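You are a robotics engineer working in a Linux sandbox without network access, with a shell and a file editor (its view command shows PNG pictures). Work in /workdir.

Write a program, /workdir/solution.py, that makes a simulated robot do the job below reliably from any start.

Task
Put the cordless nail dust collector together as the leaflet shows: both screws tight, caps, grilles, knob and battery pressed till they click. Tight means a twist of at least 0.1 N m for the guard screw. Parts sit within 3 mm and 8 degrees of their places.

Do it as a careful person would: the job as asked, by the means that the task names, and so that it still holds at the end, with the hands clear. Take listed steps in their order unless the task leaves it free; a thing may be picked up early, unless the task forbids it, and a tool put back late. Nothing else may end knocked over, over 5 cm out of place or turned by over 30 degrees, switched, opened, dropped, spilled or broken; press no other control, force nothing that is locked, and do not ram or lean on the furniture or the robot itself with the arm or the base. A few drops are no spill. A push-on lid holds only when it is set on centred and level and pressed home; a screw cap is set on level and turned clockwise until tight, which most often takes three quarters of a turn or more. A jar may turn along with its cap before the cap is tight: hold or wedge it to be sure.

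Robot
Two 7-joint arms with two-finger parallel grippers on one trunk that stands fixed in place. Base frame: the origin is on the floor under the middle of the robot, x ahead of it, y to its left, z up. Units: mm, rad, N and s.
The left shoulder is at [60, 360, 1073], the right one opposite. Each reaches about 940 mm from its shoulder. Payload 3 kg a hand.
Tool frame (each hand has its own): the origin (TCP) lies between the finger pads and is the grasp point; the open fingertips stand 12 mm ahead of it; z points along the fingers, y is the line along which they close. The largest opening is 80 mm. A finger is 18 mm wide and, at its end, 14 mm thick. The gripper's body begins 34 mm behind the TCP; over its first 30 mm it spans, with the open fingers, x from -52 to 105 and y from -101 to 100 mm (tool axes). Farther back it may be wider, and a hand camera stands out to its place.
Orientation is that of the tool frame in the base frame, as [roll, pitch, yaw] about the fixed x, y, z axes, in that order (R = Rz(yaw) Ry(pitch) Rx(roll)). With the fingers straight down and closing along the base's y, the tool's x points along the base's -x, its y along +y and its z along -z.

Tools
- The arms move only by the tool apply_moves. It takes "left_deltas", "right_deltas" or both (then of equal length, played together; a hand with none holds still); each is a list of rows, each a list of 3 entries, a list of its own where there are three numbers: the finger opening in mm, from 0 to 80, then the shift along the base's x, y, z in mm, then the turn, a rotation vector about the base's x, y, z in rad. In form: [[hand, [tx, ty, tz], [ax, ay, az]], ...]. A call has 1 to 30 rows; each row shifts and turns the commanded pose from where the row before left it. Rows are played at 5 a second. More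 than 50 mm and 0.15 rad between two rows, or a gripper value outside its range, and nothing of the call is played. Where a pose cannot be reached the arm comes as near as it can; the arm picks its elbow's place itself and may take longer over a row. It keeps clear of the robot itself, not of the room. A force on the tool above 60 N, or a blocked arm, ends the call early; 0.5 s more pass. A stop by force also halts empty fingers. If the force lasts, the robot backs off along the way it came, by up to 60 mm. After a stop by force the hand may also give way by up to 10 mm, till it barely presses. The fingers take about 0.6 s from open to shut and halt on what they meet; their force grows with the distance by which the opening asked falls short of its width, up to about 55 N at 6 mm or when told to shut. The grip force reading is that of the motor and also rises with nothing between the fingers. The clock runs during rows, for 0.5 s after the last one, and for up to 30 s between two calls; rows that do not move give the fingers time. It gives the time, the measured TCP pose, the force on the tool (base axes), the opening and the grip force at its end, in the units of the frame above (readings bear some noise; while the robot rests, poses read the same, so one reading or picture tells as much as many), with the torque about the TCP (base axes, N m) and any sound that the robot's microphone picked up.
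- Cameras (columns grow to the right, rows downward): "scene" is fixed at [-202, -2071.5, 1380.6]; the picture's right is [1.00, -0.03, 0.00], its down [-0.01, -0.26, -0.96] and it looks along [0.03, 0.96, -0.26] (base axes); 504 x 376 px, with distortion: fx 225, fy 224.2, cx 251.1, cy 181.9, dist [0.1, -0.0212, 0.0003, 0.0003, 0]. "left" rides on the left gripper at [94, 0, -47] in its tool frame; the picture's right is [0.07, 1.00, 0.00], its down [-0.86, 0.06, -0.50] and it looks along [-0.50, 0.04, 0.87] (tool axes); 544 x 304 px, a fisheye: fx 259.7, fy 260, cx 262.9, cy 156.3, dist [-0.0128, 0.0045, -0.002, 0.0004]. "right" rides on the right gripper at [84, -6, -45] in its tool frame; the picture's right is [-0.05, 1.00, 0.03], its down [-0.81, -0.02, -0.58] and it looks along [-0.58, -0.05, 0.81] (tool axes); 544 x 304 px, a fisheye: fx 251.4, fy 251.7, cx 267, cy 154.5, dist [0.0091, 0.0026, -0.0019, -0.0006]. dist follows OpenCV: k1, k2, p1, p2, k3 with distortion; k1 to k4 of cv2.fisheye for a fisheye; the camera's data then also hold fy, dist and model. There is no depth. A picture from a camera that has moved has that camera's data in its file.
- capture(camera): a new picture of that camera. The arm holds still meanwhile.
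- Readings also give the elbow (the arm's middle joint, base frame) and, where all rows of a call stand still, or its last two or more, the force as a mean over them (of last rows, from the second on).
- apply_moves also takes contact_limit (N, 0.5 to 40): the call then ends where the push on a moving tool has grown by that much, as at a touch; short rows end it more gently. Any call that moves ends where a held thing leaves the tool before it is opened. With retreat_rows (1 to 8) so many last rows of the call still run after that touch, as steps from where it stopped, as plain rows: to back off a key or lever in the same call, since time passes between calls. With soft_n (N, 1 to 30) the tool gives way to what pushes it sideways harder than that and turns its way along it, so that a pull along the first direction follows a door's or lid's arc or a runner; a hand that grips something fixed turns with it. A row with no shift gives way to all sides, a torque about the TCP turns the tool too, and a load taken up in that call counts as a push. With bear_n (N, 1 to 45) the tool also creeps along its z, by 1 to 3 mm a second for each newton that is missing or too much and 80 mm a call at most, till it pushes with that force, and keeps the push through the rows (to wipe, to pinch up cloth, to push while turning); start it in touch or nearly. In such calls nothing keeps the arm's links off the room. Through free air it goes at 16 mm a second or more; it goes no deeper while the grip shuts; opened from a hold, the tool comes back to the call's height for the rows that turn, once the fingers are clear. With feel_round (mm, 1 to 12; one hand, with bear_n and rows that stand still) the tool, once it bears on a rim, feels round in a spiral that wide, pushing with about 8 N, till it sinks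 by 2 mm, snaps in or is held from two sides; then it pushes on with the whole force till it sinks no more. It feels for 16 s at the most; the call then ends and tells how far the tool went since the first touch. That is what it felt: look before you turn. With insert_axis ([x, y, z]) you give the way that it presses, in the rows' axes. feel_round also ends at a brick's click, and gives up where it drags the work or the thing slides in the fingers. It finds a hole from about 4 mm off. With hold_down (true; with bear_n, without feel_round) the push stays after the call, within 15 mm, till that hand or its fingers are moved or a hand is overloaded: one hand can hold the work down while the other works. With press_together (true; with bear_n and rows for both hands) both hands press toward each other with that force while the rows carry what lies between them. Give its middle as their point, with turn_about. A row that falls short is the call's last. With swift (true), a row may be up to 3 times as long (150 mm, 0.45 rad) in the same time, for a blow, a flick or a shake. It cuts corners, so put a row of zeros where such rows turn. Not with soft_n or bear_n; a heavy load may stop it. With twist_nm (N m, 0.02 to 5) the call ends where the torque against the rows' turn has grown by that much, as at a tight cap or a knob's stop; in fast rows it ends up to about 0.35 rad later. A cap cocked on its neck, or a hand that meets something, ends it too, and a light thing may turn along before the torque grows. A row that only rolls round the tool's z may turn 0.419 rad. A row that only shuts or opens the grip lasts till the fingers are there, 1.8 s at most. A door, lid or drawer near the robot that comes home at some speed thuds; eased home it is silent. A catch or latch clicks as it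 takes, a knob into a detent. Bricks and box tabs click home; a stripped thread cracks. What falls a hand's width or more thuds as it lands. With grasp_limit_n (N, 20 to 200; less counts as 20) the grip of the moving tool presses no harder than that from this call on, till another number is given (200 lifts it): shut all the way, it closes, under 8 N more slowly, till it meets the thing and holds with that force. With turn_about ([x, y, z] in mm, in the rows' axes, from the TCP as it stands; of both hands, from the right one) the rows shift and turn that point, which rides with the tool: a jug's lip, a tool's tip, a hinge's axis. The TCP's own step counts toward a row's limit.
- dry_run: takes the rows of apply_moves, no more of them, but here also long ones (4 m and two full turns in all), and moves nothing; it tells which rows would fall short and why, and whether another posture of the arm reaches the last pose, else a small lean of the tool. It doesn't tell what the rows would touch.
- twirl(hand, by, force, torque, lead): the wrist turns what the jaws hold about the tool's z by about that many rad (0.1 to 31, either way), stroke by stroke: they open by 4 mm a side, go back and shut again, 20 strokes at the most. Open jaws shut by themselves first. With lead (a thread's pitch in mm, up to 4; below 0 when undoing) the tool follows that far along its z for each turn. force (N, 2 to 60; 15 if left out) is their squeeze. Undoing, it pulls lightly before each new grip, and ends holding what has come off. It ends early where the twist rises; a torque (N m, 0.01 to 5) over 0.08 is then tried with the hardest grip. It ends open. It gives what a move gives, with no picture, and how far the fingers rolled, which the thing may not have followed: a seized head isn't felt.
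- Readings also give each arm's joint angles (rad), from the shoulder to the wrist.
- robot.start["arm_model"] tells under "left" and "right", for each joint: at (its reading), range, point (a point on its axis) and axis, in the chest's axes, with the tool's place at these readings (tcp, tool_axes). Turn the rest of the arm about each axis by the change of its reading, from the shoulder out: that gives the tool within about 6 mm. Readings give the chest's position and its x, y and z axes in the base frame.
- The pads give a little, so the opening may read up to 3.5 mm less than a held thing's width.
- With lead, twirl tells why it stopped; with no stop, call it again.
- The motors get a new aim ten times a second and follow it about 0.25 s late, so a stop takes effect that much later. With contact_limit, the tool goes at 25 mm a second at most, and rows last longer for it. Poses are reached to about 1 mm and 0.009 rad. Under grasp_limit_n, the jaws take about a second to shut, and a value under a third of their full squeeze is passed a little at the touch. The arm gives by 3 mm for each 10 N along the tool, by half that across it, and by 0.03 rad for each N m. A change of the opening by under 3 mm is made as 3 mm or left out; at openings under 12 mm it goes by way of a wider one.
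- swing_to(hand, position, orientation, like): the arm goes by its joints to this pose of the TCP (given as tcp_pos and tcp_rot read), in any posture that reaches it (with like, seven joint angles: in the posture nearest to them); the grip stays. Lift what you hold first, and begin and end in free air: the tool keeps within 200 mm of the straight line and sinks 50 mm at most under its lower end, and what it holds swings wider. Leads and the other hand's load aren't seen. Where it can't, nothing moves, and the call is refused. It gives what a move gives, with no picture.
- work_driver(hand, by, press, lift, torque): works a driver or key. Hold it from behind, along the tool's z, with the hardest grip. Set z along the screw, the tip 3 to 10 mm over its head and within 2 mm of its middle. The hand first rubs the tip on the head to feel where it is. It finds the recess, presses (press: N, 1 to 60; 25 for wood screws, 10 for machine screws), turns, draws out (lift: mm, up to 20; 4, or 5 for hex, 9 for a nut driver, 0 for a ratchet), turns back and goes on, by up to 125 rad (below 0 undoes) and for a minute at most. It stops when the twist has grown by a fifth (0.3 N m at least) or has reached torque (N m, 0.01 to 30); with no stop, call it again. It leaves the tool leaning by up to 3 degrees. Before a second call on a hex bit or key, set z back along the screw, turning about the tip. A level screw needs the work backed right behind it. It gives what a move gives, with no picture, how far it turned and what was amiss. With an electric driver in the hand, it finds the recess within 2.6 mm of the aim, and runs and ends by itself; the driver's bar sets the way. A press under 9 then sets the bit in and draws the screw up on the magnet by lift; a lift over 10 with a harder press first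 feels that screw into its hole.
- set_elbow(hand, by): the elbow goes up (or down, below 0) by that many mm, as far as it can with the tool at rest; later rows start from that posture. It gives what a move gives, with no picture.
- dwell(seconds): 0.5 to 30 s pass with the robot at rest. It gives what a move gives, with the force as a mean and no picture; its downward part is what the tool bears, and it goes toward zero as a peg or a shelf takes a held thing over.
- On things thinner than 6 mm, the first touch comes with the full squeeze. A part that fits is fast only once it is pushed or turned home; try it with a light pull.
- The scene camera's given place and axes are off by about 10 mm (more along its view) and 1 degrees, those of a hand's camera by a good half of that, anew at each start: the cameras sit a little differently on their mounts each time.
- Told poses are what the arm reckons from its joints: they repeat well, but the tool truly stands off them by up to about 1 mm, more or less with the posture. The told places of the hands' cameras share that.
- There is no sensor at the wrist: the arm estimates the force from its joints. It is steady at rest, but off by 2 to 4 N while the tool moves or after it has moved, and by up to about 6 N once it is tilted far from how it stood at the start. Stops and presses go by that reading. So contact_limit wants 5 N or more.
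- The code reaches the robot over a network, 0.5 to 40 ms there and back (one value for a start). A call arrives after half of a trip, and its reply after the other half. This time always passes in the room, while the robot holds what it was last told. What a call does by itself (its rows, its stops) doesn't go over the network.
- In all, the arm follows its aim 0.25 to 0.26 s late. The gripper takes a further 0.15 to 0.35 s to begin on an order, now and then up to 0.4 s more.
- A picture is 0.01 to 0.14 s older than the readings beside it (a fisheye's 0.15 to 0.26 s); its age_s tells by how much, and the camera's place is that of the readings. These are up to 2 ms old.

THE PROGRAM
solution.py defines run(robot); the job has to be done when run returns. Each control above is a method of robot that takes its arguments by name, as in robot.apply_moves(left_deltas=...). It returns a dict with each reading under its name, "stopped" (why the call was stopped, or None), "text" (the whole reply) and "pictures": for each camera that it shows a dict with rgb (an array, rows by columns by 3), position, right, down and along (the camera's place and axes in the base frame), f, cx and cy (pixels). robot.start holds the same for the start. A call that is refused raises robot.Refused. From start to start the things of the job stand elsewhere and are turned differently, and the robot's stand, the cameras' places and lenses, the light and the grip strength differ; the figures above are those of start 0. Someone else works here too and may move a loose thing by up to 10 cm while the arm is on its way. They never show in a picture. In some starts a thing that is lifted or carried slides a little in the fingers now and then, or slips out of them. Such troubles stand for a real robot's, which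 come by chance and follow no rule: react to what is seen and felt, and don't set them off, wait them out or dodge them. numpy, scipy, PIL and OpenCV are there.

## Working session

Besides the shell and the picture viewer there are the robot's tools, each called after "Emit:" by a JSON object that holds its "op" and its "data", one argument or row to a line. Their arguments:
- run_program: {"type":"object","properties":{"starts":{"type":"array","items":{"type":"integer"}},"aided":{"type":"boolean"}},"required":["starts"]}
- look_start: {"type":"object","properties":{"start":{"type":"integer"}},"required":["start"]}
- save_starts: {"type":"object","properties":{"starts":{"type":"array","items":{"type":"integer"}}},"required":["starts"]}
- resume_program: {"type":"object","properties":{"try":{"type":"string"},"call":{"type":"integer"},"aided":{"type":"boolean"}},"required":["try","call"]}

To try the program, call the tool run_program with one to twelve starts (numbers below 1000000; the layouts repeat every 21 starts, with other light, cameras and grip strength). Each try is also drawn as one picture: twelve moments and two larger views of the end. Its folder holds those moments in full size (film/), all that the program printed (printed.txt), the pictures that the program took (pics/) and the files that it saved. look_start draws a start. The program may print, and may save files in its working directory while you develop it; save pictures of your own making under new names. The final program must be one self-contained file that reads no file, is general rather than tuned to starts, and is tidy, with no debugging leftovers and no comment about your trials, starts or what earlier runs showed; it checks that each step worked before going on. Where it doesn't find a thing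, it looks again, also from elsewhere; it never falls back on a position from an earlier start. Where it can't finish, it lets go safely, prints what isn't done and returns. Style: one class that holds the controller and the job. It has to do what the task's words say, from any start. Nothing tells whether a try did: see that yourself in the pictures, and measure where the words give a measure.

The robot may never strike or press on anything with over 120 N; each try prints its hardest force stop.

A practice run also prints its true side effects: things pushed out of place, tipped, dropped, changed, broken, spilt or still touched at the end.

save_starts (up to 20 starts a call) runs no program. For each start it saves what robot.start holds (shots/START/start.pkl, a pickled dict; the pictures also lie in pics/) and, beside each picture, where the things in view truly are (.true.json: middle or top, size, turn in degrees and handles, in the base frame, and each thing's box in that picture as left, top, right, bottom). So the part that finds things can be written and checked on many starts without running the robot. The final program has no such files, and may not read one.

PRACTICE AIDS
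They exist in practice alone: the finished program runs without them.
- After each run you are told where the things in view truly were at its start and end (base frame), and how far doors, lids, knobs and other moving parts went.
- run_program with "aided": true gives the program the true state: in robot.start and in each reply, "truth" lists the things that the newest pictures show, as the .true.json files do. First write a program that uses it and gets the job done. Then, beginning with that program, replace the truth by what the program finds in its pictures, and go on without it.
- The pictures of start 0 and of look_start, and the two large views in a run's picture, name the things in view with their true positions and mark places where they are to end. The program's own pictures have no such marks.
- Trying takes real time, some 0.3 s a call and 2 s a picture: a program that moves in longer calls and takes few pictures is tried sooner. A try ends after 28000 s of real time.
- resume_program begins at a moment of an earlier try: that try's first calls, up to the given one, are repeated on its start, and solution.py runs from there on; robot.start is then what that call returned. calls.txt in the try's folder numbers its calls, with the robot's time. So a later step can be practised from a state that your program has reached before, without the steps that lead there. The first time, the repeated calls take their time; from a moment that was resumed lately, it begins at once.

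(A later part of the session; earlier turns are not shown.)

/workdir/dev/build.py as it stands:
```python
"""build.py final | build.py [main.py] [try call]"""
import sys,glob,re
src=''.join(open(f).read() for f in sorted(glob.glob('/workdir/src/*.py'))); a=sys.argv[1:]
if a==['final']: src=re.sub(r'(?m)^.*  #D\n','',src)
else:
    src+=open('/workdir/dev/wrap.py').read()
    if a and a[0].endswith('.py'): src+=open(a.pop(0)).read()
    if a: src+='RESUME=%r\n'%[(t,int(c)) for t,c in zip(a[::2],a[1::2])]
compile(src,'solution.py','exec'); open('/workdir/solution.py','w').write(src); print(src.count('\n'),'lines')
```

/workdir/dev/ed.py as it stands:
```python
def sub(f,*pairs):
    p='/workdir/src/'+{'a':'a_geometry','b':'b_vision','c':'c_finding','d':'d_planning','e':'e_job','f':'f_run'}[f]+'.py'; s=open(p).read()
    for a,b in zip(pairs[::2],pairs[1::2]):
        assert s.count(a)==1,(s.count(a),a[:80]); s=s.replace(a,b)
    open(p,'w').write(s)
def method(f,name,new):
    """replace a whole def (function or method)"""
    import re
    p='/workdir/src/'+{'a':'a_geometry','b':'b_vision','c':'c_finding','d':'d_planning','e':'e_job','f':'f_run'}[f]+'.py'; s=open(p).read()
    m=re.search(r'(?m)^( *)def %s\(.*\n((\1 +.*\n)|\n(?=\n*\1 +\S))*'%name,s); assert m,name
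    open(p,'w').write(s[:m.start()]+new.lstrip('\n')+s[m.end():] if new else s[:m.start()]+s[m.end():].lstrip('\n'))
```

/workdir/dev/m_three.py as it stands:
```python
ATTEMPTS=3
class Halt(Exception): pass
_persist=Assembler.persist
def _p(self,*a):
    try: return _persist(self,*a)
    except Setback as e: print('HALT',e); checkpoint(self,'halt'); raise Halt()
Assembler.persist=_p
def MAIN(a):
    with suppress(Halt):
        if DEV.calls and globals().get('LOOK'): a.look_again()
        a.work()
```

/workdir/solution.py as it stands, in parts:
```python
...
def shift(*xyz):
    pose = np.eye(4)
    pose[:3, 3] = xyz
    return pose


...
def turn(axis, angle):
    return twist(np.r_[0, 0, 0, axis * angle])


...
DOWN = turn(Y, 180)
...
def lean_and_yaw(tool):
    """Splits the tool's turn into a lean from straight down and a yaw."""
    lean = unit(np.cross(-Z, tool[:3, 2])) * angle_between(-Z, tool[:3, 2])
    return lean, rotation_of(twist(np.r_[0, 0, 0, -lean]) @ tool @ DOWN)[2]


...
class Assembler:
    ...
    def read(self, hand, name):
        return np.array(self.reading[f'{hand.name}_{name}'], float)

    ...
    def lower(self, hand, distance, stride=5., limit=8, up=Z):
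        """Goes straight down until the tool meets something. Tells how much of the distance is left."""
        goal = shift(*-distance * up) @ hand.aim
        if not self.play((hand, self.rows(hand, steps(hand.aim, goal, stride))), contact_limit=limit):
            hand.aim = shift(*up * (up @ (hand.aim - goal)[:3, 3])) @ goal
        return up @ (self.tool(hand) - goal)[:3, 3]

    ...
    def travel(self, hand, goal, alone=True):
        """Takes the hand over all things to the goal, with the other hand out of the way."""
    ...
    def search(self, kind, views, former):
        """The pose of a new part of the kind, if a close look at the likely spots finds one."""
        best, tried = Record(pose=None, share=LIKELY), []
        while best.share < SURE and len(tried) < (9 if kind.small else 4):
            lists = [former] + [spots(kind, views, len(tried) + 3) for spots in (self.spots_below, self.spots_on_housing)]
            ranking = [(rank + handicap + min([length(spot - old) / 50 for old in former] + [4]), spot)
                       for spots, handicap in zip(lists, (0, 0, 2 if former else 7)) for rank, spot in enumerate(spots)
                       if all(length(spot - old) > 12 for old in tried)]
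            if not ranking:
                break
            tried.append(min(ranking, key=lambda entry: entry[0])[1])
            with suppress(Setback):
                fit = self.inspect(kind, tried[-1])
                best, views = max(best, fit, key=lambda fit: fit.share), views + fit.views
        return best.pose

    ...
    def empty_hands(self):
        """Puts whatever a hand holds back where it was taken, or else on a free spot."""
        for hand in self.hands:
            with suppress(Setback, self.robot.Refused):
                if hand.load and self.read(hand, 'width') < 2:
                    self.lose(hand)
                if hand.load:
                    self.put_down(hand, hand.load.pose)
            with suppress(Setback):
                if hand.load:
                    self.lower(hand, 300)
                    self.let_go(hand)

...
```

View /workdir/runs/070_start80/film.png

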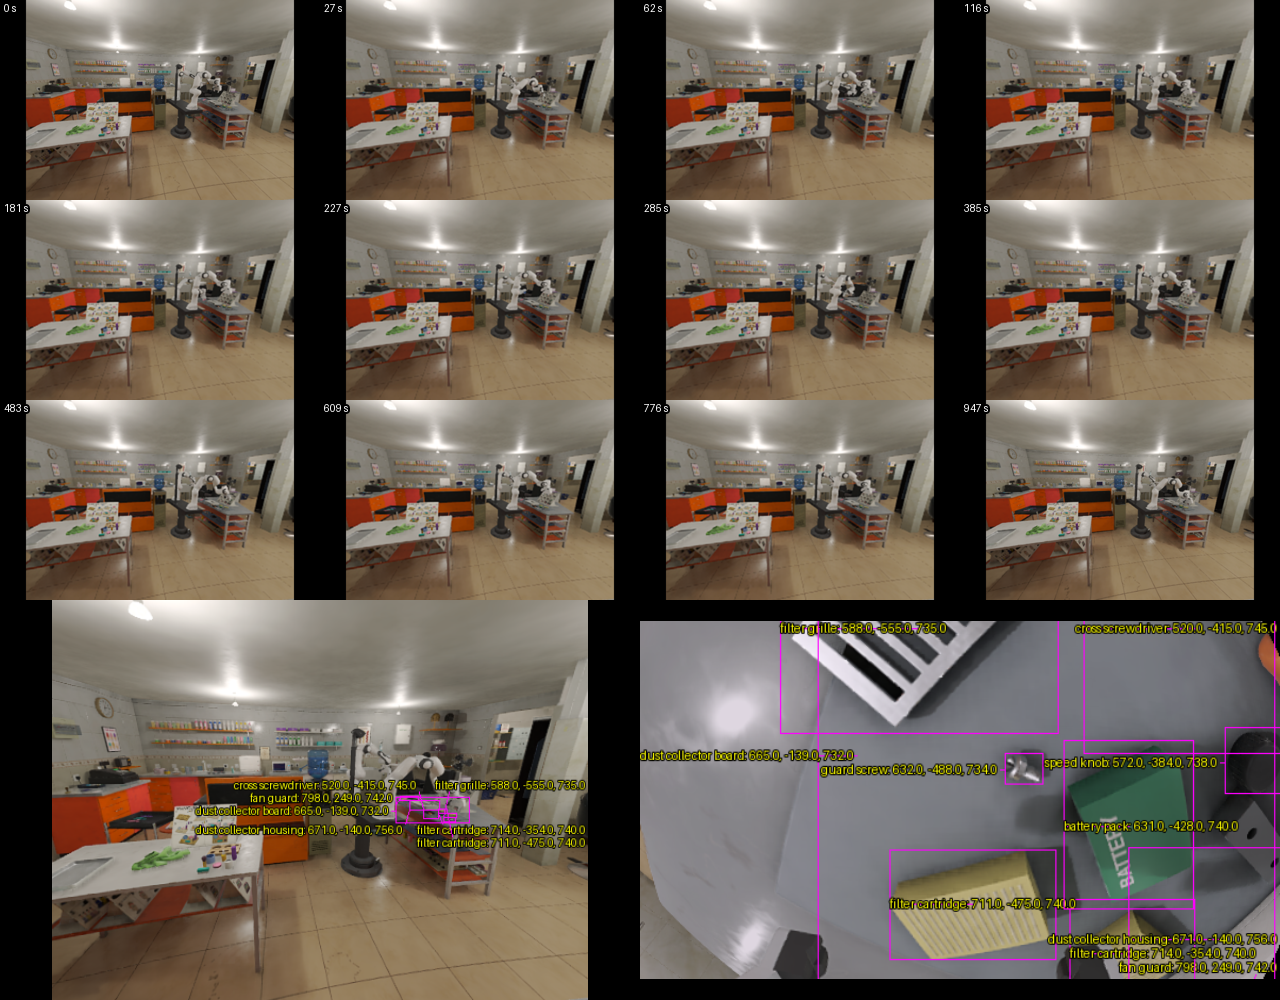

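```bash
cd /workdir && python3 - <<'E'
exec(open('/workdir/dev/ed.py').read())
sub('f', '''            with suppress(Setback):
                if hand.load:
                    self.lower(hand, 300)
''', '''            with suppress(Setback, self.robot.Refused):
                if hand.load and hand.aim[2, 2] > -.2:
                    self.travel(hand, shift(*hand.aim[:3, 3]) @ turn(Z, lean_and_yaw(hand.aim)[1]) @ DOWN)
                if hand.load:
                    self.lower(hand, 300)
''')
E
python3 dev/build.py final && wc -l solution.py && sed -n 1,420p solution.py
```

```text
2086 lines
2086 solution.py
"""Puts the cordless nail dust collector together.

Lengths are in mm, forces in N, and angles in degrees unless a name says otherwise.
A pose is a 4 x 4 matrix in the robot's base frame.
"""
import itertools
import re
from contextlib import suppress
from types import SimpleNamespace as Record

import cv2
import numpy as np
from scipy.optimize import least_squares
from scipy.spatial.distance import cdist
from scipy.spatial.transform import Rotation

X, Y, Z = np.eye(3)
BOTH = (1, -1)


# ---------------------------------------------------------------- poses

def shift(*xyz):
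    pose = np.eye(4)
    pose[:3, 3] = xyz
    return pose


def twist(vector):
    """A pose from a shift and a rotation vector."""
    pose = shift(*vector[:3])
    pose[:3, :3] = cv2.Rodrigues(np.radians(np.asarray(vector[3:6], float)))[0]
    return pose


def turn(axis, angle):
    return twist(np.r_[0, 0, 0, axis * angle])


def rotation_of(pose):
    return Rotation.from_matrix(pose[:3, :3]).as_rotvec(degrees=True)


def untwist(pose):
    return np.r_[pose[:3, 3], rotation_of(pose)]


def inverse(pose):
    return np.linalg.inv(pose)


def carry(pose, points):
    return np.asarray(points) @ pose[:3, :3].T + pose[:3, 3]


def length(vectors):
    return np.linalg.norm(vectors, axis=-1)


def unit(vectors):
    return vectors / (length(vectors)[..., None] + 1e-9)


def dot(a, b):
    return (a * b).sum(-1)


def angle_between(a, b):
    return np.degrees(np.arccos(np.clip(dot(unit(a), unit(b)), -1, 1)))


def lattice(*axes):
    return np.array(list(itertools.product(*axes)), float)


def spread(half, step):
    """Values from -half to half, zero among them."""
    return np.arange(-int(half / step), int(half / step) + 1) * step


# ---------------------------------------------------------------- shapes
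# A shape is a list of convex pieces. Each piece holds samples of its edges:
# place, direction, the normals of the two faces that meet there, and the edge's rounding.

SLABS = unit(np.array([(np.cos(a), np.sin(a), 0) for a in np.arange(6) * np.pi / 6]
                      + [(0, 0, 1), (1, 0, 1), (-1, 0, 1), (0, 1, 1), (0, -1, 1)]))


def piece(edges, solid=True):
    edges = np.array(edges, float)
    place, first, second, rounding = edges[:, :3], edges[:, 6:9], edges[:, 9:12], edges[:, 12:]
    hull = np.vstack([place + rounding * n for n in (first, second, unit(first + second))])
    reach = hull @ SLABS.T
    return Record(edges=edges, solid=solid, hull=np.unique(hull.round(2), axis=0),
                  low=reach.min(0) + .5, high=reach.max(0) - .5)


def along(low, high):
    count = int(np.clip(np.sqrt(high - low) * 1.7, 3, 28))
    return low + (high - low) * (np.arange(count) + .5) / count


def box(x, y, half_x, half_y, bottom, top, rounding=0.):
    """A block; without height it is the outline of an opening in a top face."""
    ends = np.array([[x - half_x, y - half_y, bottom], [x + half_x, y + half_y, top]]) + [[rounding], [-rounding]]
    axes, edges = np.eye(3), []
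    for run, a, b in ((0, 1, 2), (1, 0, 2), (2, 0, 1)):
        for i, j in itertools.product((0, 1), (0, 1)):
            if top > bottom or (run < 2 and j):
                second = axes[b] * (2 * j - 1)
                first = axes[a] * (2 * i - 1) if top > bottom else second
                corner = axes[a] * ends[i, a] + axes[b] * ends[j, b]
                edges += [np.r_[corner + axes[run] * s, axes[run], first, second, rounding] for s in along(*ends[:, run])]
    return piece(edges, top > bottom)


def rim(x, y, z, radius, facing, rounding=0., wall=True):
    count = 4 * int(2 + 1.2 * np.sqrt(radius))
    spokes = [turn(Z, 360 * i / count)[:3, 0] for i in range(count)]
    return [np.r_[(x, y, z - facing * rounding) + spoke * (radius - rounding), np.cross(Z, spoke),
                  spoke if wall else Z * facing, Z * facing, rounding] for spoke in spokes]


def cylinder(x, y, radius, bottom, top, rounding=0., widening=0.):
    flanks = [np.r_[x, y, z, Z * side, np.zeros(6), radius + widening * (z - bottom) / (top - bottom)]
              for side in BOTH for z in along(bottom + rounding, top - rounding)]
    return piece(rim(x, y, bottom, radius, -1, rounding) + rim(x, y, top, radius + widening, 1, rounding) + flanks)


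def rod(radius, bottom, top):
    """A thin cylinder, of which only the flanks show."""
    flanks = [np.r_[0, 0, z, Z * side, np.zeros(6), radius] for side in BOTH for z in np.arange(bottom + 1, top, 1.8)]
    return altered(cylinder(0, 0, radius, bottom, top), edges=np.array(flanks))


def hole(x, y, z, radius, facing=1):
    return piece(rim(x, y, z, radius, facing, wall=False), solid=False)


def altered(record, **changes):
    return Record(**{**vars(record), **changes})


def filling(*sizes):
    """A block that hides what is behind it and shows no edges of its own."""
    return altered(box(*sizes), edges=np.zeros((0, 13)))


def hollowed(block, *outlines):
    """A block that is open below, where the outlines show inside it."""
    from_below = np.r_[np.ones(6), -np.ones(7)]
    return altered(block, edges=np.vstack([block.edges] + [outline.edges * from_below for outline in outlines]))


def slots(height):
    return [box(x, 0, 2.75, 21.5, height, height) for x in spread(28, 9.2)]


def shape(*pieces, shiny=False):
    solids = [p for p in pieces if p.solid]
    hull = np.vstack([p.hull for p in solids])
    middle = (hull.min(0) + hull.max(0)) / 2
    pieces = solids + [p for p in pieces if not p.solid]
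    return Record(shiny=shiny, edges=np.vstack([p.edges for p in pieces]), pieces=pieces, solids=solids, hull=hull,
                  owner=np.repeat(np.arange(len(pieces)), [len(p.edges) for p in pieces]),
                  middle=middle, radius=length(hull - middle).max(), sparse=hull[::len(hull) // 200 + 1],
                  balance=np.average([p.hull.mean(0) for p in solids], 0, [np.ptp(p.hull, axis=0).prod() for p in solids]),
                  low=np.array([p.low for p in solids]), high=np.array([p.high for p in solids]))


def joined(members):
    """One shape from several, each shifted to its place."""
    return shape(*[altered(p, edges=p.edges + np.r_[place, np.zeros(10)], hull=p.hull + place,
                           low=p.low + SLABS @ place, high=p.high + SLABS @ place)
                   for form, place in members for p in form.pieces])


def hidden(form, pose, eye, points):
    """For each point and each solid piece of the shape: whether the piece hides the point from the eye."""
    back = inverse(pose)
    start = carry(back, eye) @ SLABS.T
    run = (carry(back, points) @ SLABS.T - start)[:, None] + 1e-9
    near, far = (form.low - start) / run, (form.high - start) / run
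    enter, leave = np.minimum(near, far).max(-1), np.maximum(near, far).min(-1)
    return (enter < leave) & (enter < 1) & (leave > 0)


def inside(form, pose, points):
    reach = (carry(inverse(pose), points) @ SLABS.T)[:, None]
    return ((reach > form.low) & (reach < form.high)).all(-1).any(-1)


def fingers(opening):
    return shape(*[box(0, s * (opening / 2 + 7.3), 9.3, 8, -12, 12.7) for s in BOTH],
                 *[box(0, s * (opening / 2 + 14), 12, 15, -60, -6) for s in BOTH])


def pad(side):
    """The edges of an open finger's pad that its own camera sees."""
    return piece([np.r_[8.5, side * y, z, Y, X, X, 0] for y in np.arange(41.5, 49) for z in (-7.2, 9.8)]
                 + [np.r_[8.5, side * 49.5, z, Z, X, X, 0] for z in np.arange(-5.5, 9.5, 1.5)]
                 + [np.r_[-8.5, side * 40, z, Z, X, X, 0] for z in (-6, -4.5, -3, 5.5, 7, 8.5)])


SHAPES = {
    'pads': shape(*map(pad, BOTH)),
    'housing': shape(altered(box(0, 0, 88, 125, -42, 0), solid=False), filling(0, 0, 88, 125, -42, -30),
                     filling(-60, 0, 28, 125, -42, 0), filling(65, 0, 23, 125, -42, 0),
                     *[filling(0, 101.5 * s, 88, 23.5, -42, 0) for s in BOTH],
                     box(5, 0, 37, 78, 0, 0), box(69, -40, 10.55, 30.55, 0, 0),
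                     *[cylinder(5, 41 * s, 3, -30, -6) for s in BOTH],
                     *[hole(5, 94 * s, 0, 3.25) for s in BOTH], *[hole(-66, 55 * s, 0, 4.5) for s in BOTH],
                     *[cylinder(5 + 30 * s, -94 * s, 3, 0, 7) for s in BOTH], cylinder(69, 70, 3, 0, 11)),
    'board': shape(box(-5, 0, 165, 440, -54, -42), box(-45, -205, 12, 40, -42, -26), box(-110, 310, 14, 75, -42, -31),
                   *[hole(-45, -205 + 22 * s, -26, 3.5) for s in BOTH],
                   *[hole(-110, 310 + 55 * s, -31, 4.7) for s in BOTH]),
    'blocks': shape(box(-45, -205, 12, 40, -42, -26), box(-110, 310, 14, 75, -42, -31)),
    'leaflet': shape(box(160, 0, 160, 210, -6, 0)),
    'fan': shape(cylinder(0, 0, 33, 0, 8), cylinder(0, 0, 9, 8, 18), hole(0, 0, 18, 3.3),
                 hole(0, 0, 0, 9, -1), hole(0, 0, 0, 3.3, -1)),
    'cap': shape(cylinder(0, 0, 8.35, 0, 10, .7), hole(0, 0, 0, 3.2, -1)),
    'guard': shape(box(0, 0, 43, 106, 0, 4), box(0, 0, 18, 4, 4, 24, 1),
                   *[box(0, 41 * s, 38.5, 28.5, 4, 10) for s in BOTH],
                   *[hole(x * s, -94 * s, 4, 3.4) for s in BOTH for x in (0, 30)]),
    'screw': shape(cylinder(0, 0, 1.7, 0, 2.5), cylinder(0, 0, 2.7, 2.5, 11), cylinder(0, 0, 5.2, 11, 15, .3),
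                   hole(0, 0, 15, 3), shiny=True),
    'filter': shape(box(0, 0, 35, 25, 0, 20)),
    'grille': shape(hollowed(box(0, 0, 38, 28, 0, 11), box(0, 0, 35.5, 25.5, 0, 0), *slots(8)), *slots(11)),
    'battery': shape(box(0, 0, 10, 30, 0, 46)),
    'knob': shape(cylinder(0, 0, 13, 0, 16, 1.3), hole(0, 0, 0, 3.2, -1)),
    'rest': shape(box(0, 0, 17, 85, 9, 33, 7.8), *[cylinder(0, 55 * s, 4, 0, 9) for s in BOTH]),
    'driver': shape(rod(1.2, 0, 2), rod(2.4, 2, 13.5), rod(2.7, 13.5, 98),
                    cylinder(0, 0, 13.4, 98, 126, 6), cylinder(0, 0, 12.8, 120, 146, 0, 2.9),
                    cylinder(0, 0, 15.6, 142, 186, 2.1, 1.2), cylinder(0, 0, 17, 170, 204, 16)),
}


# ---------------------------------------------------------------- pictures

def blur(image, sigma):
    return cv2.GaussianBlur(np.asarray(image, np.float32), (0, 0), sigma)


def disc(radius):
    return cv2.getStructuringElement(cv2.MORPH_ELLIPSE, (2 * radius + 1,) * 2)


def layers(image):
    """The picture, how its edges run at each pixel, and how much each pixel glints."""
    smooth = blur(16 * np.sqrt(image + 8), .6)
    across, down = (cv2.Scharr(smooth, -1, *order) / 32 for order in ((1, 0), (0, 1)))
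    xx, yy, xy = dot(across, across), dot(down, down), dot(across, down)
    light = blur(np.log(image.mean(-1) + 8), .5)
    peaks = cv2.morphologyEx(light, cv2.MORPH_TOPHAT, disc(3)) + .3 * cv2.morphologyEx(light, cv2.MORPH_BLACKHAT, disc(3))
    return dict(image=image, grain=np.dstack([xx - yy, 2 * xy]) / (xx + yy + 16)[..., None], glint=peaks / (peaks + .1))


def told_pose(picture):
    pose = shift(*picture['position'])
    pose[:3, :3] = Rotation.from_matrix(np.array([picture[k] for k in ('right', 'down', 'along')]).T).as_matrix()
    return pose


def make_view(picture, hand, opening):
    """A picture with its lens, its camera's pose, and the fingers that stand before the camera."""
    told = shift(*hand.offset) @ told_pose(picture)
    tool = told @ inverse(hand.mount)
    return Record(**layers(np.asarray(picture['rgb'], np.float32)), told=told, camera=told @ hand.correction,
                  tool=tool, screens=[(fingers(opening), tool)],
                  focus=np.array([picture['f'], picture['fy']]), centre=np.array([picture['cx'], picture['cy']]),
                  distortion=np.r_[picture['dist'][::-1], 1])


def project(view, points, camera=None):
    local = carry(inverse(view.camera if camera is None else camera), points)
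    off_axis = np.hypot(local[..., 0], local[..., 1]) + 1e-9
    angle = np.arctan2(off_axis, local[..., 2])
    radius = angle * np.polyval(view.distortion, np.minimum(angle, 1.2) ** 2)
    return view.centre + view.focus * local[..., :2] * (radius / off_axis)[..., None]


def sample(image, pixels, smoothness=cv2.INTER_LINEAR):
    pixels = np.asarray(pixels, np.float32)
    grid = pixels.reshape(len(pixels), -1, 2)
    values = cv2.remap(image, grid, None, smoothness, borderMode=cv2.BORDER_REPLICATE)
    return values.reshape(pixels.shape[:-1] + image.shape[2:])


def in_picture(view, pixels):
    size = np.array(view.image.shape[1::-1])
    return (pixels > 3).all(-1) & (pixels < size - 4).all(-1) & (length(pixels - view.centre) < .47 * size[0])


def in_sight(view, points, screens=()):
    seen = in_picture(view, project(view, points))
    for form, pose in (*view.screens, *screens):
        seen[seen] = ~hidden(form, pose, view.camera[:3, 3], points[seen]).any(-1)
    return seen


def cover(view, things, border=0):
    """The pixels that the things fill, with a border in pixels."""
    mask = np.zeros(view.image.shape[:2], np.uint8)
    for form, pose in things:
        for solid in form.solids:
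            corners = np.clip(project(view, carry(pose, solid.hull)), -2000, 2000)
            cv2.fillConvexPoly(mask, cv2.convexHull(corners.round().astype(np.int32)), 1)
    return cv2.dilate(mask, disc(border))


def outline(view, form, pose, screens=()):
    """The shape's visible edge samples: places in its own frame, and their normals in the picture."""
    edges = form.edges
    place, run, first, second, rounding = edges[:, :3], edges[:, 3:6], edges[:, 6:9], edges[:, 9:12], edges[:, 12]
    to_eye = carry(inverse(pose), view.camera[:3, 3]) - place
    square = to_eye - run * dot(to_eye, run)[:, None]
    facing = np.sort([dot(unit(to_eye), first), dot(unit(to_eye), second)], axis=0)
    flank, crease = length(first) == 0, facing[0] > 0
    side = unit(np.cross(run, to_eye))
    side[dot(side, first + second) < 0] *= -1
    grazing = unit(side + unit(square) * (rounding / (length(square) + 1e-9))[:, None])
    place = place + rounding[:, None] * np.where(crease[:, None], unit(first + second), grazing)
    seen = np.where(flank, length(square) > rounding + .1 * length(to_eye), facing[1] > .08 * (rounding <= 2))
    seen &= ~(crease & (rounding > 2))
    others = form.owner[seen, None] != np.arange(len(form.solids))
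    seen[seen] = ~(hidden(form, pose, view.camera[:3, 3], carry(pose, place[seen])) & others).any(-1)
    seen[seen] = in_sight(view, carry(pose, place[seen]), screens)
    place, run = place[seen], run[seen]
    heading = unit(project(view, carry(pose, place + .1 * run)) - project(view, carry(pose, place)))
    return place, heading[:, ::-1] * (-1, 1)


def nearest_edges(view, pixels, normals, reach):
    """For each sample, how far along its normal the picture has an edge, and how clear that edge is."""
    steps = spread(reach + 1, .5)
    line = pixels[:, None] + normals[:, None] * steps[:, None]
    sideways = normals[:, None, ::-1] * (-.7, .7)
    profile = sum(sample(view.image, line + k * sideways, cv2.INTER_CUBIC) for k in (-1, 0, 1)) / 3
    slope = length(profile[:, 2:] - profile[:, :-2])
    before, here, after, steps = slope[:, :-2], slope[:, 1:-1], slope[:, 2:], steps[2:-2]
    merit = np.sqrt(here) * (here >= before) * (here >= after) * np.exp(-.7 * (steps / reach) ** 2)
    best = np.arange(len(pixels)), merit.argmax(1)
    offset = steps[best[1]] + .25 * (before - after)[best] / ((before - 2 * here + after)[best] - 1e-6)
    contrast = here[best] * 8 / np.sqrt(np.abs(profile.mean((1, 2))) + 8)
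    found = merit[best] > 0
    return offset * found, np.clip((contrast - 2.5) / 8, 0, 1) * found


def match_edges(views, form, pose, reach, screens=()):
    matches = []
    for view in views:
        place, normals = outline(view, form, pose, screens)
        if len(place):
            pixels = project(view, carry(pose, place))
            offset, weight = nearest_edges(view, pixels, normals, reach)
            matches.append(Record(view=view, place=place, normals=normals, offset=offset, weight=weight,
                                  pixels=pixels + normals * offset[:, None]))
    return matches


def misfit(match, pose, camera=None):
    return dot(project(match.view, carry(pose, match.place), camera) - match.pixels, match.normals) * match.weight


def agreement(view, pixels, normals):
    """From -1 to 1: how well the picture's edges at the pixels run as the normals ask."""
    doubled = np.stack([normals[:, 0] ** 2 - normals[:, 1] ** 2, 2 * normals[:, 0] * normals[:, 1]], -1)
    return dot(sample(view.grain, pixels), doubled)


def merits(view, form, pose, shifts, screens):
    """How well the picture suits the shape at each shift of the pose. Shiny metal also shows by its glints."""
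    place, normals = outline(view, form, pose, screens)
    if not len(place):
        return np.zeros(len(shifts))
    points = carry(pose, place)
    pixels = project(view, points)
    slopes = np.stack([project(view, points + axis) - pixels for axis in np.eye(3)])
    merit = np.concatenate([(agreement(view, pixels + np.tensordot(batch, slopes, 1), normals) - .2).sum(1)
                            for batch in np.array_split(shifts, len(shifts) // 1000 + 1)])
    if form.shiny:
        inside = np.argwhere(cover(view, [(form, pose)]))[::2, ::-1]
        merit += 225 * sample(view.glint, inside + (shifts @ slopes.mean(1))[:, None]).mean(1)
    return merit


def sweep(views, form, poses, shifts, keep, screens=()):
    """Tries every pose at every shift and gives the few that suit the pictures best."""
    ranking = []
    for pose in poses:
        merit = sum(merits(view, form, pose, shifts, screens) for view in views)
        ranking.append((merit.max(), shift(*shifts[merit.argmax()]) @ pose))
    return [pose for _, pose in sorted(ranking, key=lambda entry: -entry[0])[:keep]]


def fit_edges(views, form, posed, change, freedom, reaches, screens):
    for reach in reaches:
        matches = match_edges(views, form, posed(change), reach, screens)

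        def errors(values):
            return np.concatenate([np.zeros(0)] + [misfit(m, posed(values)) for m in matches])

        for _ in range(3):
            error = errors(change)
            slopes = np.stack([(errors(change + step) - error) / .01 for step in np.eye(6) * .01], 1)
            trust, prior = 1 / (.35 + (2.5 * error / reach) ** 2), 1 / freedom ** 2
            change = change - np.linalg.solve(slopes.T * trust @ slopes + np.diag(prior),
                                              slopes.T * trust @ error + prior * change)
    support = extent = 0
    for m in match_edges(views, form, posed(change), 2, screens):
        room = 1 / np.exp(-cdist(m.pixels, m.pixels, 'sqeuclidean') / 3).sum(1)
        support += room @ (np.exp(-m.offset ** 2 / 1.5) * np.sqrt(m.weight) * (agreement(m.view, m.pixels, m.normals) > .25))
        extent += room.sum()
    return Record(pose=posed(change), extent=extent, share=support / (extent + 3), evidence=(support - .3 * extent) / np.sqrt(extent + 10))


def fit_glints(views, form, posed, change, freedom, screens):
    """Fits a screw. On its head it fills fewer pixels, which flatters its glints, so that counts for less."""
    moves = lattice(*[spread(f, .4) if f > .9 else [0] for f in freedom[:3]], [0], [0], [0])
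    shifts = moves[:, :3] @ [(posed(step) - posed(0 * step))[:3, 3] for step in np.eye(6)[:3]]
```

```bash
cd /workdir && grep -n "^class \|^# -----" solution.py; sed -n '/^# ---.*finding\|^SURE\|^LIKELY/,/^# ---.*where a hand/p' solution.py | head -300
```

```text
21:# ---------------------------------------------------------------- poses
81:# ---------------------------------------------------------------- shapes
238:# ---------------------------------------------------------------- pictures
503:# ---------------------------------------------------------------- the parts
531:# ---------------------------------------------------------------- finding the parts
739:# ---------------------------------------------------------------- where a hand can go
997:# ---------------------------------------------------------------- how to hold and move a part
1156:# ---------------------------------------------------------------- the controller and the job
1179:class Setback(Exception):
1183:class Assembler:
# ---------------------------------------------------------------- finding the parts

PLAN_CELL = 1.5
PLAN = lattice(spread(270, PLAN_CELL) + 40, spread(600, PLAN_CELL), [BOARD + 4]).reshape(361, 801, 3)


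def find_housing(view, level):
    """The housing in a picture from high above."""
    poses = [shift(x, y, level) @ turn(Z, yaw) for x in range(620, 900, 80) for y in spread(200, 80) + view.camera[1, 3]
             for yaw in spread(24, 2)]
    poses = sweep([view], SHAPES['housing'], poses, lattice(spread(40, 3), spread(40, 3), [0]), 8)
    return best_fit([view], SHAPES['housing'], poses, (20, 20, 20, .5, .5, 5), reaches=(6, 4, 2.5, 1.5))


def find_leaflet(views, housing):
    """The leaflet's pose. It leans back behind the board, whose edge must not be taken for its foot."""
    screens = [(SHAPES['housing'], housing), (shape(filling(0, 0, 165, 450, TABLE, BOARD + 3)), housing)]
    poses = [housing @ shift(200, y, -50) @ turn(Z, yaw) @ turn(Y, -55) for y in spread(140, 70) for yaw in spread(16, 2)]
    poses = sweep(views, SHAPES['leaflet'], poses, lattice(spread(32, 2), spread(36, 3), [0]), 6, screens)
    return best_fit(views, SHAPES['leaflet'], poses, (10, 10, .3, .1, .1, 3), screens=screens).pose


def levelled(pose):
    return shift(*pose[:3, 3]) @ turn(Z, np.degrees(np.arctan2(pose[1, 0], pose[0, 0])))


def colours(view, board, things):
    """The view's colours as logarithms, measured against the board's grey."""
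    if not hasattr(view, 'colour'):
        points = carry(board, lattice(spread(150, 8), spread(430, 8), [BOARD]))
        pixels, colour = project(view, points), np.log(blur(view.image, .7) + 8)
        bare = in_sight(view, points) & (sample(cover(view, things, 2), pixels) == 0)
        view.colour = colour - np.median(sample(colour, pixels)[bare] if bare.sum() > 20 else colour.reshape(-1, 3), 0)
    return view.colour


def likeness(kind, colour):
    """From 0 to 1: how much the colours are that of the kind of part."""
    chroma = colour @ np.exp(2j * np.pi * np.arange(3) / 3).astype(np.complex64)
    if kind.tint is None:
        return np.clip(2 - np.abs(chroma) / .15, 0, 1) * (np.clip(-colour.mean(-1), 0, 1) if kind is GUARD else 1)
    chroma = chroma * np.exp(-1j * np.radians(kind.tint[0])) / kind.tint[1]
    return np.clip(chroma.real - 1.3 * np.abs(chroma.imag), 0, 1) * np.clip(3.2 - chroma.real, 0, 1)


def cue(kind, colour, free):
    """A map that peaks where a part of the kind may lie, from colours laid out on the board's plane."""
    size, light, match = kind.breadth / PLAN_CELL, colour.mean(-1), likeness(kind, colour) * free
    if kind.tint or kind is GUARD:
        return blur(match, .3 * size) - cv2.blur(match, (int(2.5 * size),) * 2)
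    across, down = np.gradient(light)
    grain = (across + 1j * down) ** 2 * match
    if kind is KNOB:
        grain /= np.abs(grain) + 4e-4
        offsets = lattice(spread(13, 1), spread(13, 1)).reshape(27, 27, 2) @ (1, 1j)
        ring = np.exp(2j * np.angle(offsets) - (np.abs(offsets) - size / 2) ** 2 / 2) / (8 * size)
        roundness = cv2.filter2D(grain.real, -1, ring.real) + cv2.filter2D(grain.imag, -1, ring.imag)
        return blur(cv2.dilate(np.maximum(roundness, 0) ** 2, disc(2)), 1.5) * match
    striped = np.hypot(blur(grain.real, .3 * size), blur(grain.imag, .3 * size))
    if kind is GRILLE:
        return 4 * np.sqrt(striped)
    speckled = np.sqrt(np.maximum(blur(np.abs(grain), .3 * size) - 1.1 * striped, 0))
    return 6 * np.sqrt(speckled * blur(cv2.morphologyEx(light, cv2.MORPH_TOPHAT, disc(4)) * free, .3 * size))


def likely_spots(kind, views, board, things, area, count):
    """The most promising places for a part of the kind within an area of the plan, apart from the things known."""
    total, weights = np.zeros((2,) + PLAN.shape[:2])
    points = carry(board, PLAN)
    things = [(form, pose) for form, pose in things if kind.small or form is not SHAPES['blocks']]
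    for view in views:
        pixels, ray = project(view, points), view.camera[:3, 3] - points
        free = in_picture(view, pixels) & (sample(cover(view, [*things, *view.screens], 2), pixels) == 0)
        weight = (ray[..., 2] * 9e4 / length(ray) ** 3) ** 2 * blur(free, .15 * min(kind.breadth, 30)) ** 6
        total += weight * cue(kind, sample(colours(view, board, things), pixels), free)
        weights += weight
    merit = total / (weights + .05) * area
    spots, least = [], max(.08, .25 * merit.max())
    while len(spots) < count and merit.max() > least:
        peak, cut = np.unravel_index(merit.argmax(), merit.shape), .45 * merit.max()
        around = length(points - points[peak]) < 1.6 * kind.form.radius
        labels = cv2.connectedComponents((around & (merit > cut)).astype(np.uint8))[1]
        blob = labels == labels[peak]
        spots.append(np.average(points[blob], 0, merit[blob] - cut * (kind.form.radius < 60)))
        merit[blob | (length(points - spots[-1]) < min(1.2 * kind.form.radius + 4, 2 * kind.breadth))] = 0
    return spots


def best_views(views, point, count, things=()):
    seeing = [v for v in views if in_sight(v, point + lattice(*[spread(6, 6)] * 3), things).mean() > .3]
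    return sorted(seeing, key=lambda v: length(v.camera[:3, 3] - point))[:count]


def nearby(things, point, distance):
    return [(form, pose) for form, pose in things if length(carry(pose, form.hull) - point).min() < distance]


def purity(kind, views, pose):
    """From 0 to 1: how well the colours inside the part's outline suit its kind."""
    values = np.concatenate([likeness(kind, v.colour[cover(v, [(kind.form, pose)]) > 0]) for v in views])
    return values.sum() / (len(values) + 5)


def clutter(views, thing):
    """How much the pictures glint just outside a thing's outline."""
    halos = [v.glint[cover(v, [thing], 8) > cover(v, [thing], 3)] for v in views]
    return np.mean([halo.sum() / (len(halo) + 1) for halo in halos])


def resting(form, pose, spot, level):
    """The pose moved so that the shape's middle is over the spot and its lowest point at the level."""
    return shift(*(spot - carry(pose, form.middle))[:2], level - carry(pose, form.hull)[:, 2].min()) @ pose


def lies(form, attitude, yaws, terrain, spot):
    """The poses in which the shape comes to rest near the spot when it is let down in the attitude."""
    around = spread(form.radius + 16, 3)
    count = 6 * (np.ptp(headroom(terrain, 0, spot + lattice(around, around, [0]))) > 3)
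    angles = np.minimum(9, 800 / np.ptp(carry(attitude, form.hull), axis=0)[1::-1])
    tilts = np.array([twist([0, 0, 0, *steps * angles, 0]) for steps in lattice(spread(count, 1), spread(count, 1))])
    places, found = cells(spot + lattice(spread(16, 8), spread(16, 8), [0])) - cells(spot), {}
    for yaw in yaws:
        poses = turn(Z, yaw) @ tilts @ attitude @ shift(*-form.middle)
        points = spot + carry_each(poses, form.sparse)[:, None]
        falls = (np.float32(points[..., 2]) - terrain[0].take(cells(points) + places[:, None], mode='clip')).min(-1)
        for place, lowest in enumerate((carry_each(poses, form.balance[None])[..., 2] - falls).argmin(0)):
            for tilt in (lowest, len(tilts) // 2):
                found[yaw, tilt, round(falls[tilt, place] / 4)] = shift(*spot - falls[tilt, place] * Z) @ poses[tilt]
    return list(found.values())


def likeliest(kind, views, things, fits, otherwise):
    """The best of the fits that have the kind's colours and lie outside the other things."""
    core = (kind.form.sparse + kind.form.balance) / 2
    fits = [fit for fit in fits if purity(kind, views, fit.pose) > (.12 if kind is DRIVER else .3)
            and all(inside(*thing, carry(fit.pose, core)).mean() < .2 for thing in things)]
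    return max([otherwise, *fits], key=lambda fit: fit.evidence)


def examine(kind, views, board, things, terrain, spot, span):
    """The best fit of a part of the kind within the span of the spot, over all the ways in which it can lie."""
    for view in views:
        colours(view, board, things)
    form, views = kind.form, best_views(views, spot + 12 * Z * (not kind.small), 5, things)
    things, fits = nearby(things, spot, form.radius + 60), []
    if form.shiny:
        metal = [thing for thing in things if thing[0] is DRIVER.form]
        beside = [thing for thing in things if not hidden(*thing, spot, spot[None] - 50 * Z).any()]
        views = [altered(v, glint=v.glint * (cover(v, metal, 11) + cover(v, beside, 2) == 0)) for v in views]
    shifts = lattice(*[spread(span, .6 + .018 * form.radius)] * 2, [0])
    freedom = (4, 4, .7, .5, .5, 10) if kind.small else (4, 4, 3, 5, 5, 6)
    for attitude in kind.attitudes if views else []:
        yaws = np.arange(0, 360 if kind.turned else 180, min(15, 300 / form.radius))
        poses = lies(form, attitude, [0] if kind.turned and abs(attitude[2, 2]) > .99 else yaws, terrain, spot)
        if kind in (GUARD, REST):
            poses = sorted(poses, key=lambda pose: -purity(kind, views[:2], pose))[:16 + len(poses) // 12]
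        fits.append(best_fit(views, form, sweep(views[:3], form, poses, shifts, 2 + len(poses) // 60, things), freedom, screens=things))
        if form.shiny:
            fits[-1].share -= 2.2 * clutter(views, (form, fits[-1].pose))
        if kind in (FAN, GRILLE) and attitude is UPSIDE_DOWN and fits[-1].share < SURE:
            fits.pop()
    return likeliest(kind, views[:3], things, fits, Record(pose=shift(*spot), share=0, evidence=-np.inf))


def fit_askew(kind, views, things, fit):
    """A better fit near the given one, if the part turns out to lie steeply tilted."""
    form, best = kind.form, fit
    things = nearby(things, fit.pose[:3, 3], form.radius + 60)
    for span, step, reach in ((90, 15, 15), (14, 7, 6)):
        middle = shift(*carry(best.pose, form.middle))
        poses = [middle @ twist(np.r_[0, 0, length(tilt[:2]) / 7, tilt]) @ inverse(middle) @ best.pose
                 for tilt in lattice(spread(span, step), spread(span, step), spread(7, 7)) if length(tilt) < 1.15 * span]
        poses = sweep(views, form, poses, lattice(*[spread(reach, reach / 8)] * 3), 10, things)
        best = likeliest(kind, views, things, [refine(views, form, pose, (4, 4, 4, 8, 8, 8), screens=things) for pose in poses], best)
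    return best if best.evidence > 1.2 * fit.evidence else fit


def fit_in_seat(kind, views, seat, things):
    """The fit of a part that is in the seat, or on its way into it."""
    depth = kind.entry / 2
    return follow(views, kind.form, shift(0, 0, depth) @ seat, (1, 1, depth), [0], (.7, .7, 1, 1, 1, 1), things)


def settled(kind, pose, board):
    """The pose set exactly on the board or the table, if it nearly rests there."""
    ups = np.array([(attitude @ spin)[2, :3] for attitude in kind.attitudes for spin in kind.spins]) @ pose[:3, :3].T
    up = ups[ups[:, 2].argmax()]
    upright = turn(unit(np.cross(up, Z)), angle_between(up, Z)) @ pose
    for level in (BOARD, TABLE):
        exact = resting(kind.form, upright, carry(pose, kind.form.middle), board[2, 3] + level)
        if length(carry(exact, kind.form.hull) - carry(pose, kind.form.hull)).max() < 3.5 + kind.form.radius / 80:
            return exact
    return pose


def label_up(views, pose, things):
    """The battery's pose, turned end for end if its lettering is not at the top."""
    lettering = 0
    for view, face in itertools.product(views, BOTH):
        ends = [carry(pose, lattice([10 * face], spread(22, .5), 23 + end * np.arange(9, 19, .5))) for end in BOTH]
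        ray = view.camera[:3, 3] - pose[:3, 3]
        facing = face * unit(ray) @ pose[:3, 0]
        if facing > .3 and all(in_sight(view, end[::37], things).all() for end in ends):
            top, bottom = (sample(view.image, project(view, end))[:, 0].std() for end in ends)
            lettering += facing * (top - bottom)
    return pose if lettering >= 0 else pose @ shift(0, 0, 46) @ turn(X, 180)


# ---------------------------------------------------------------- where a hand can go
```

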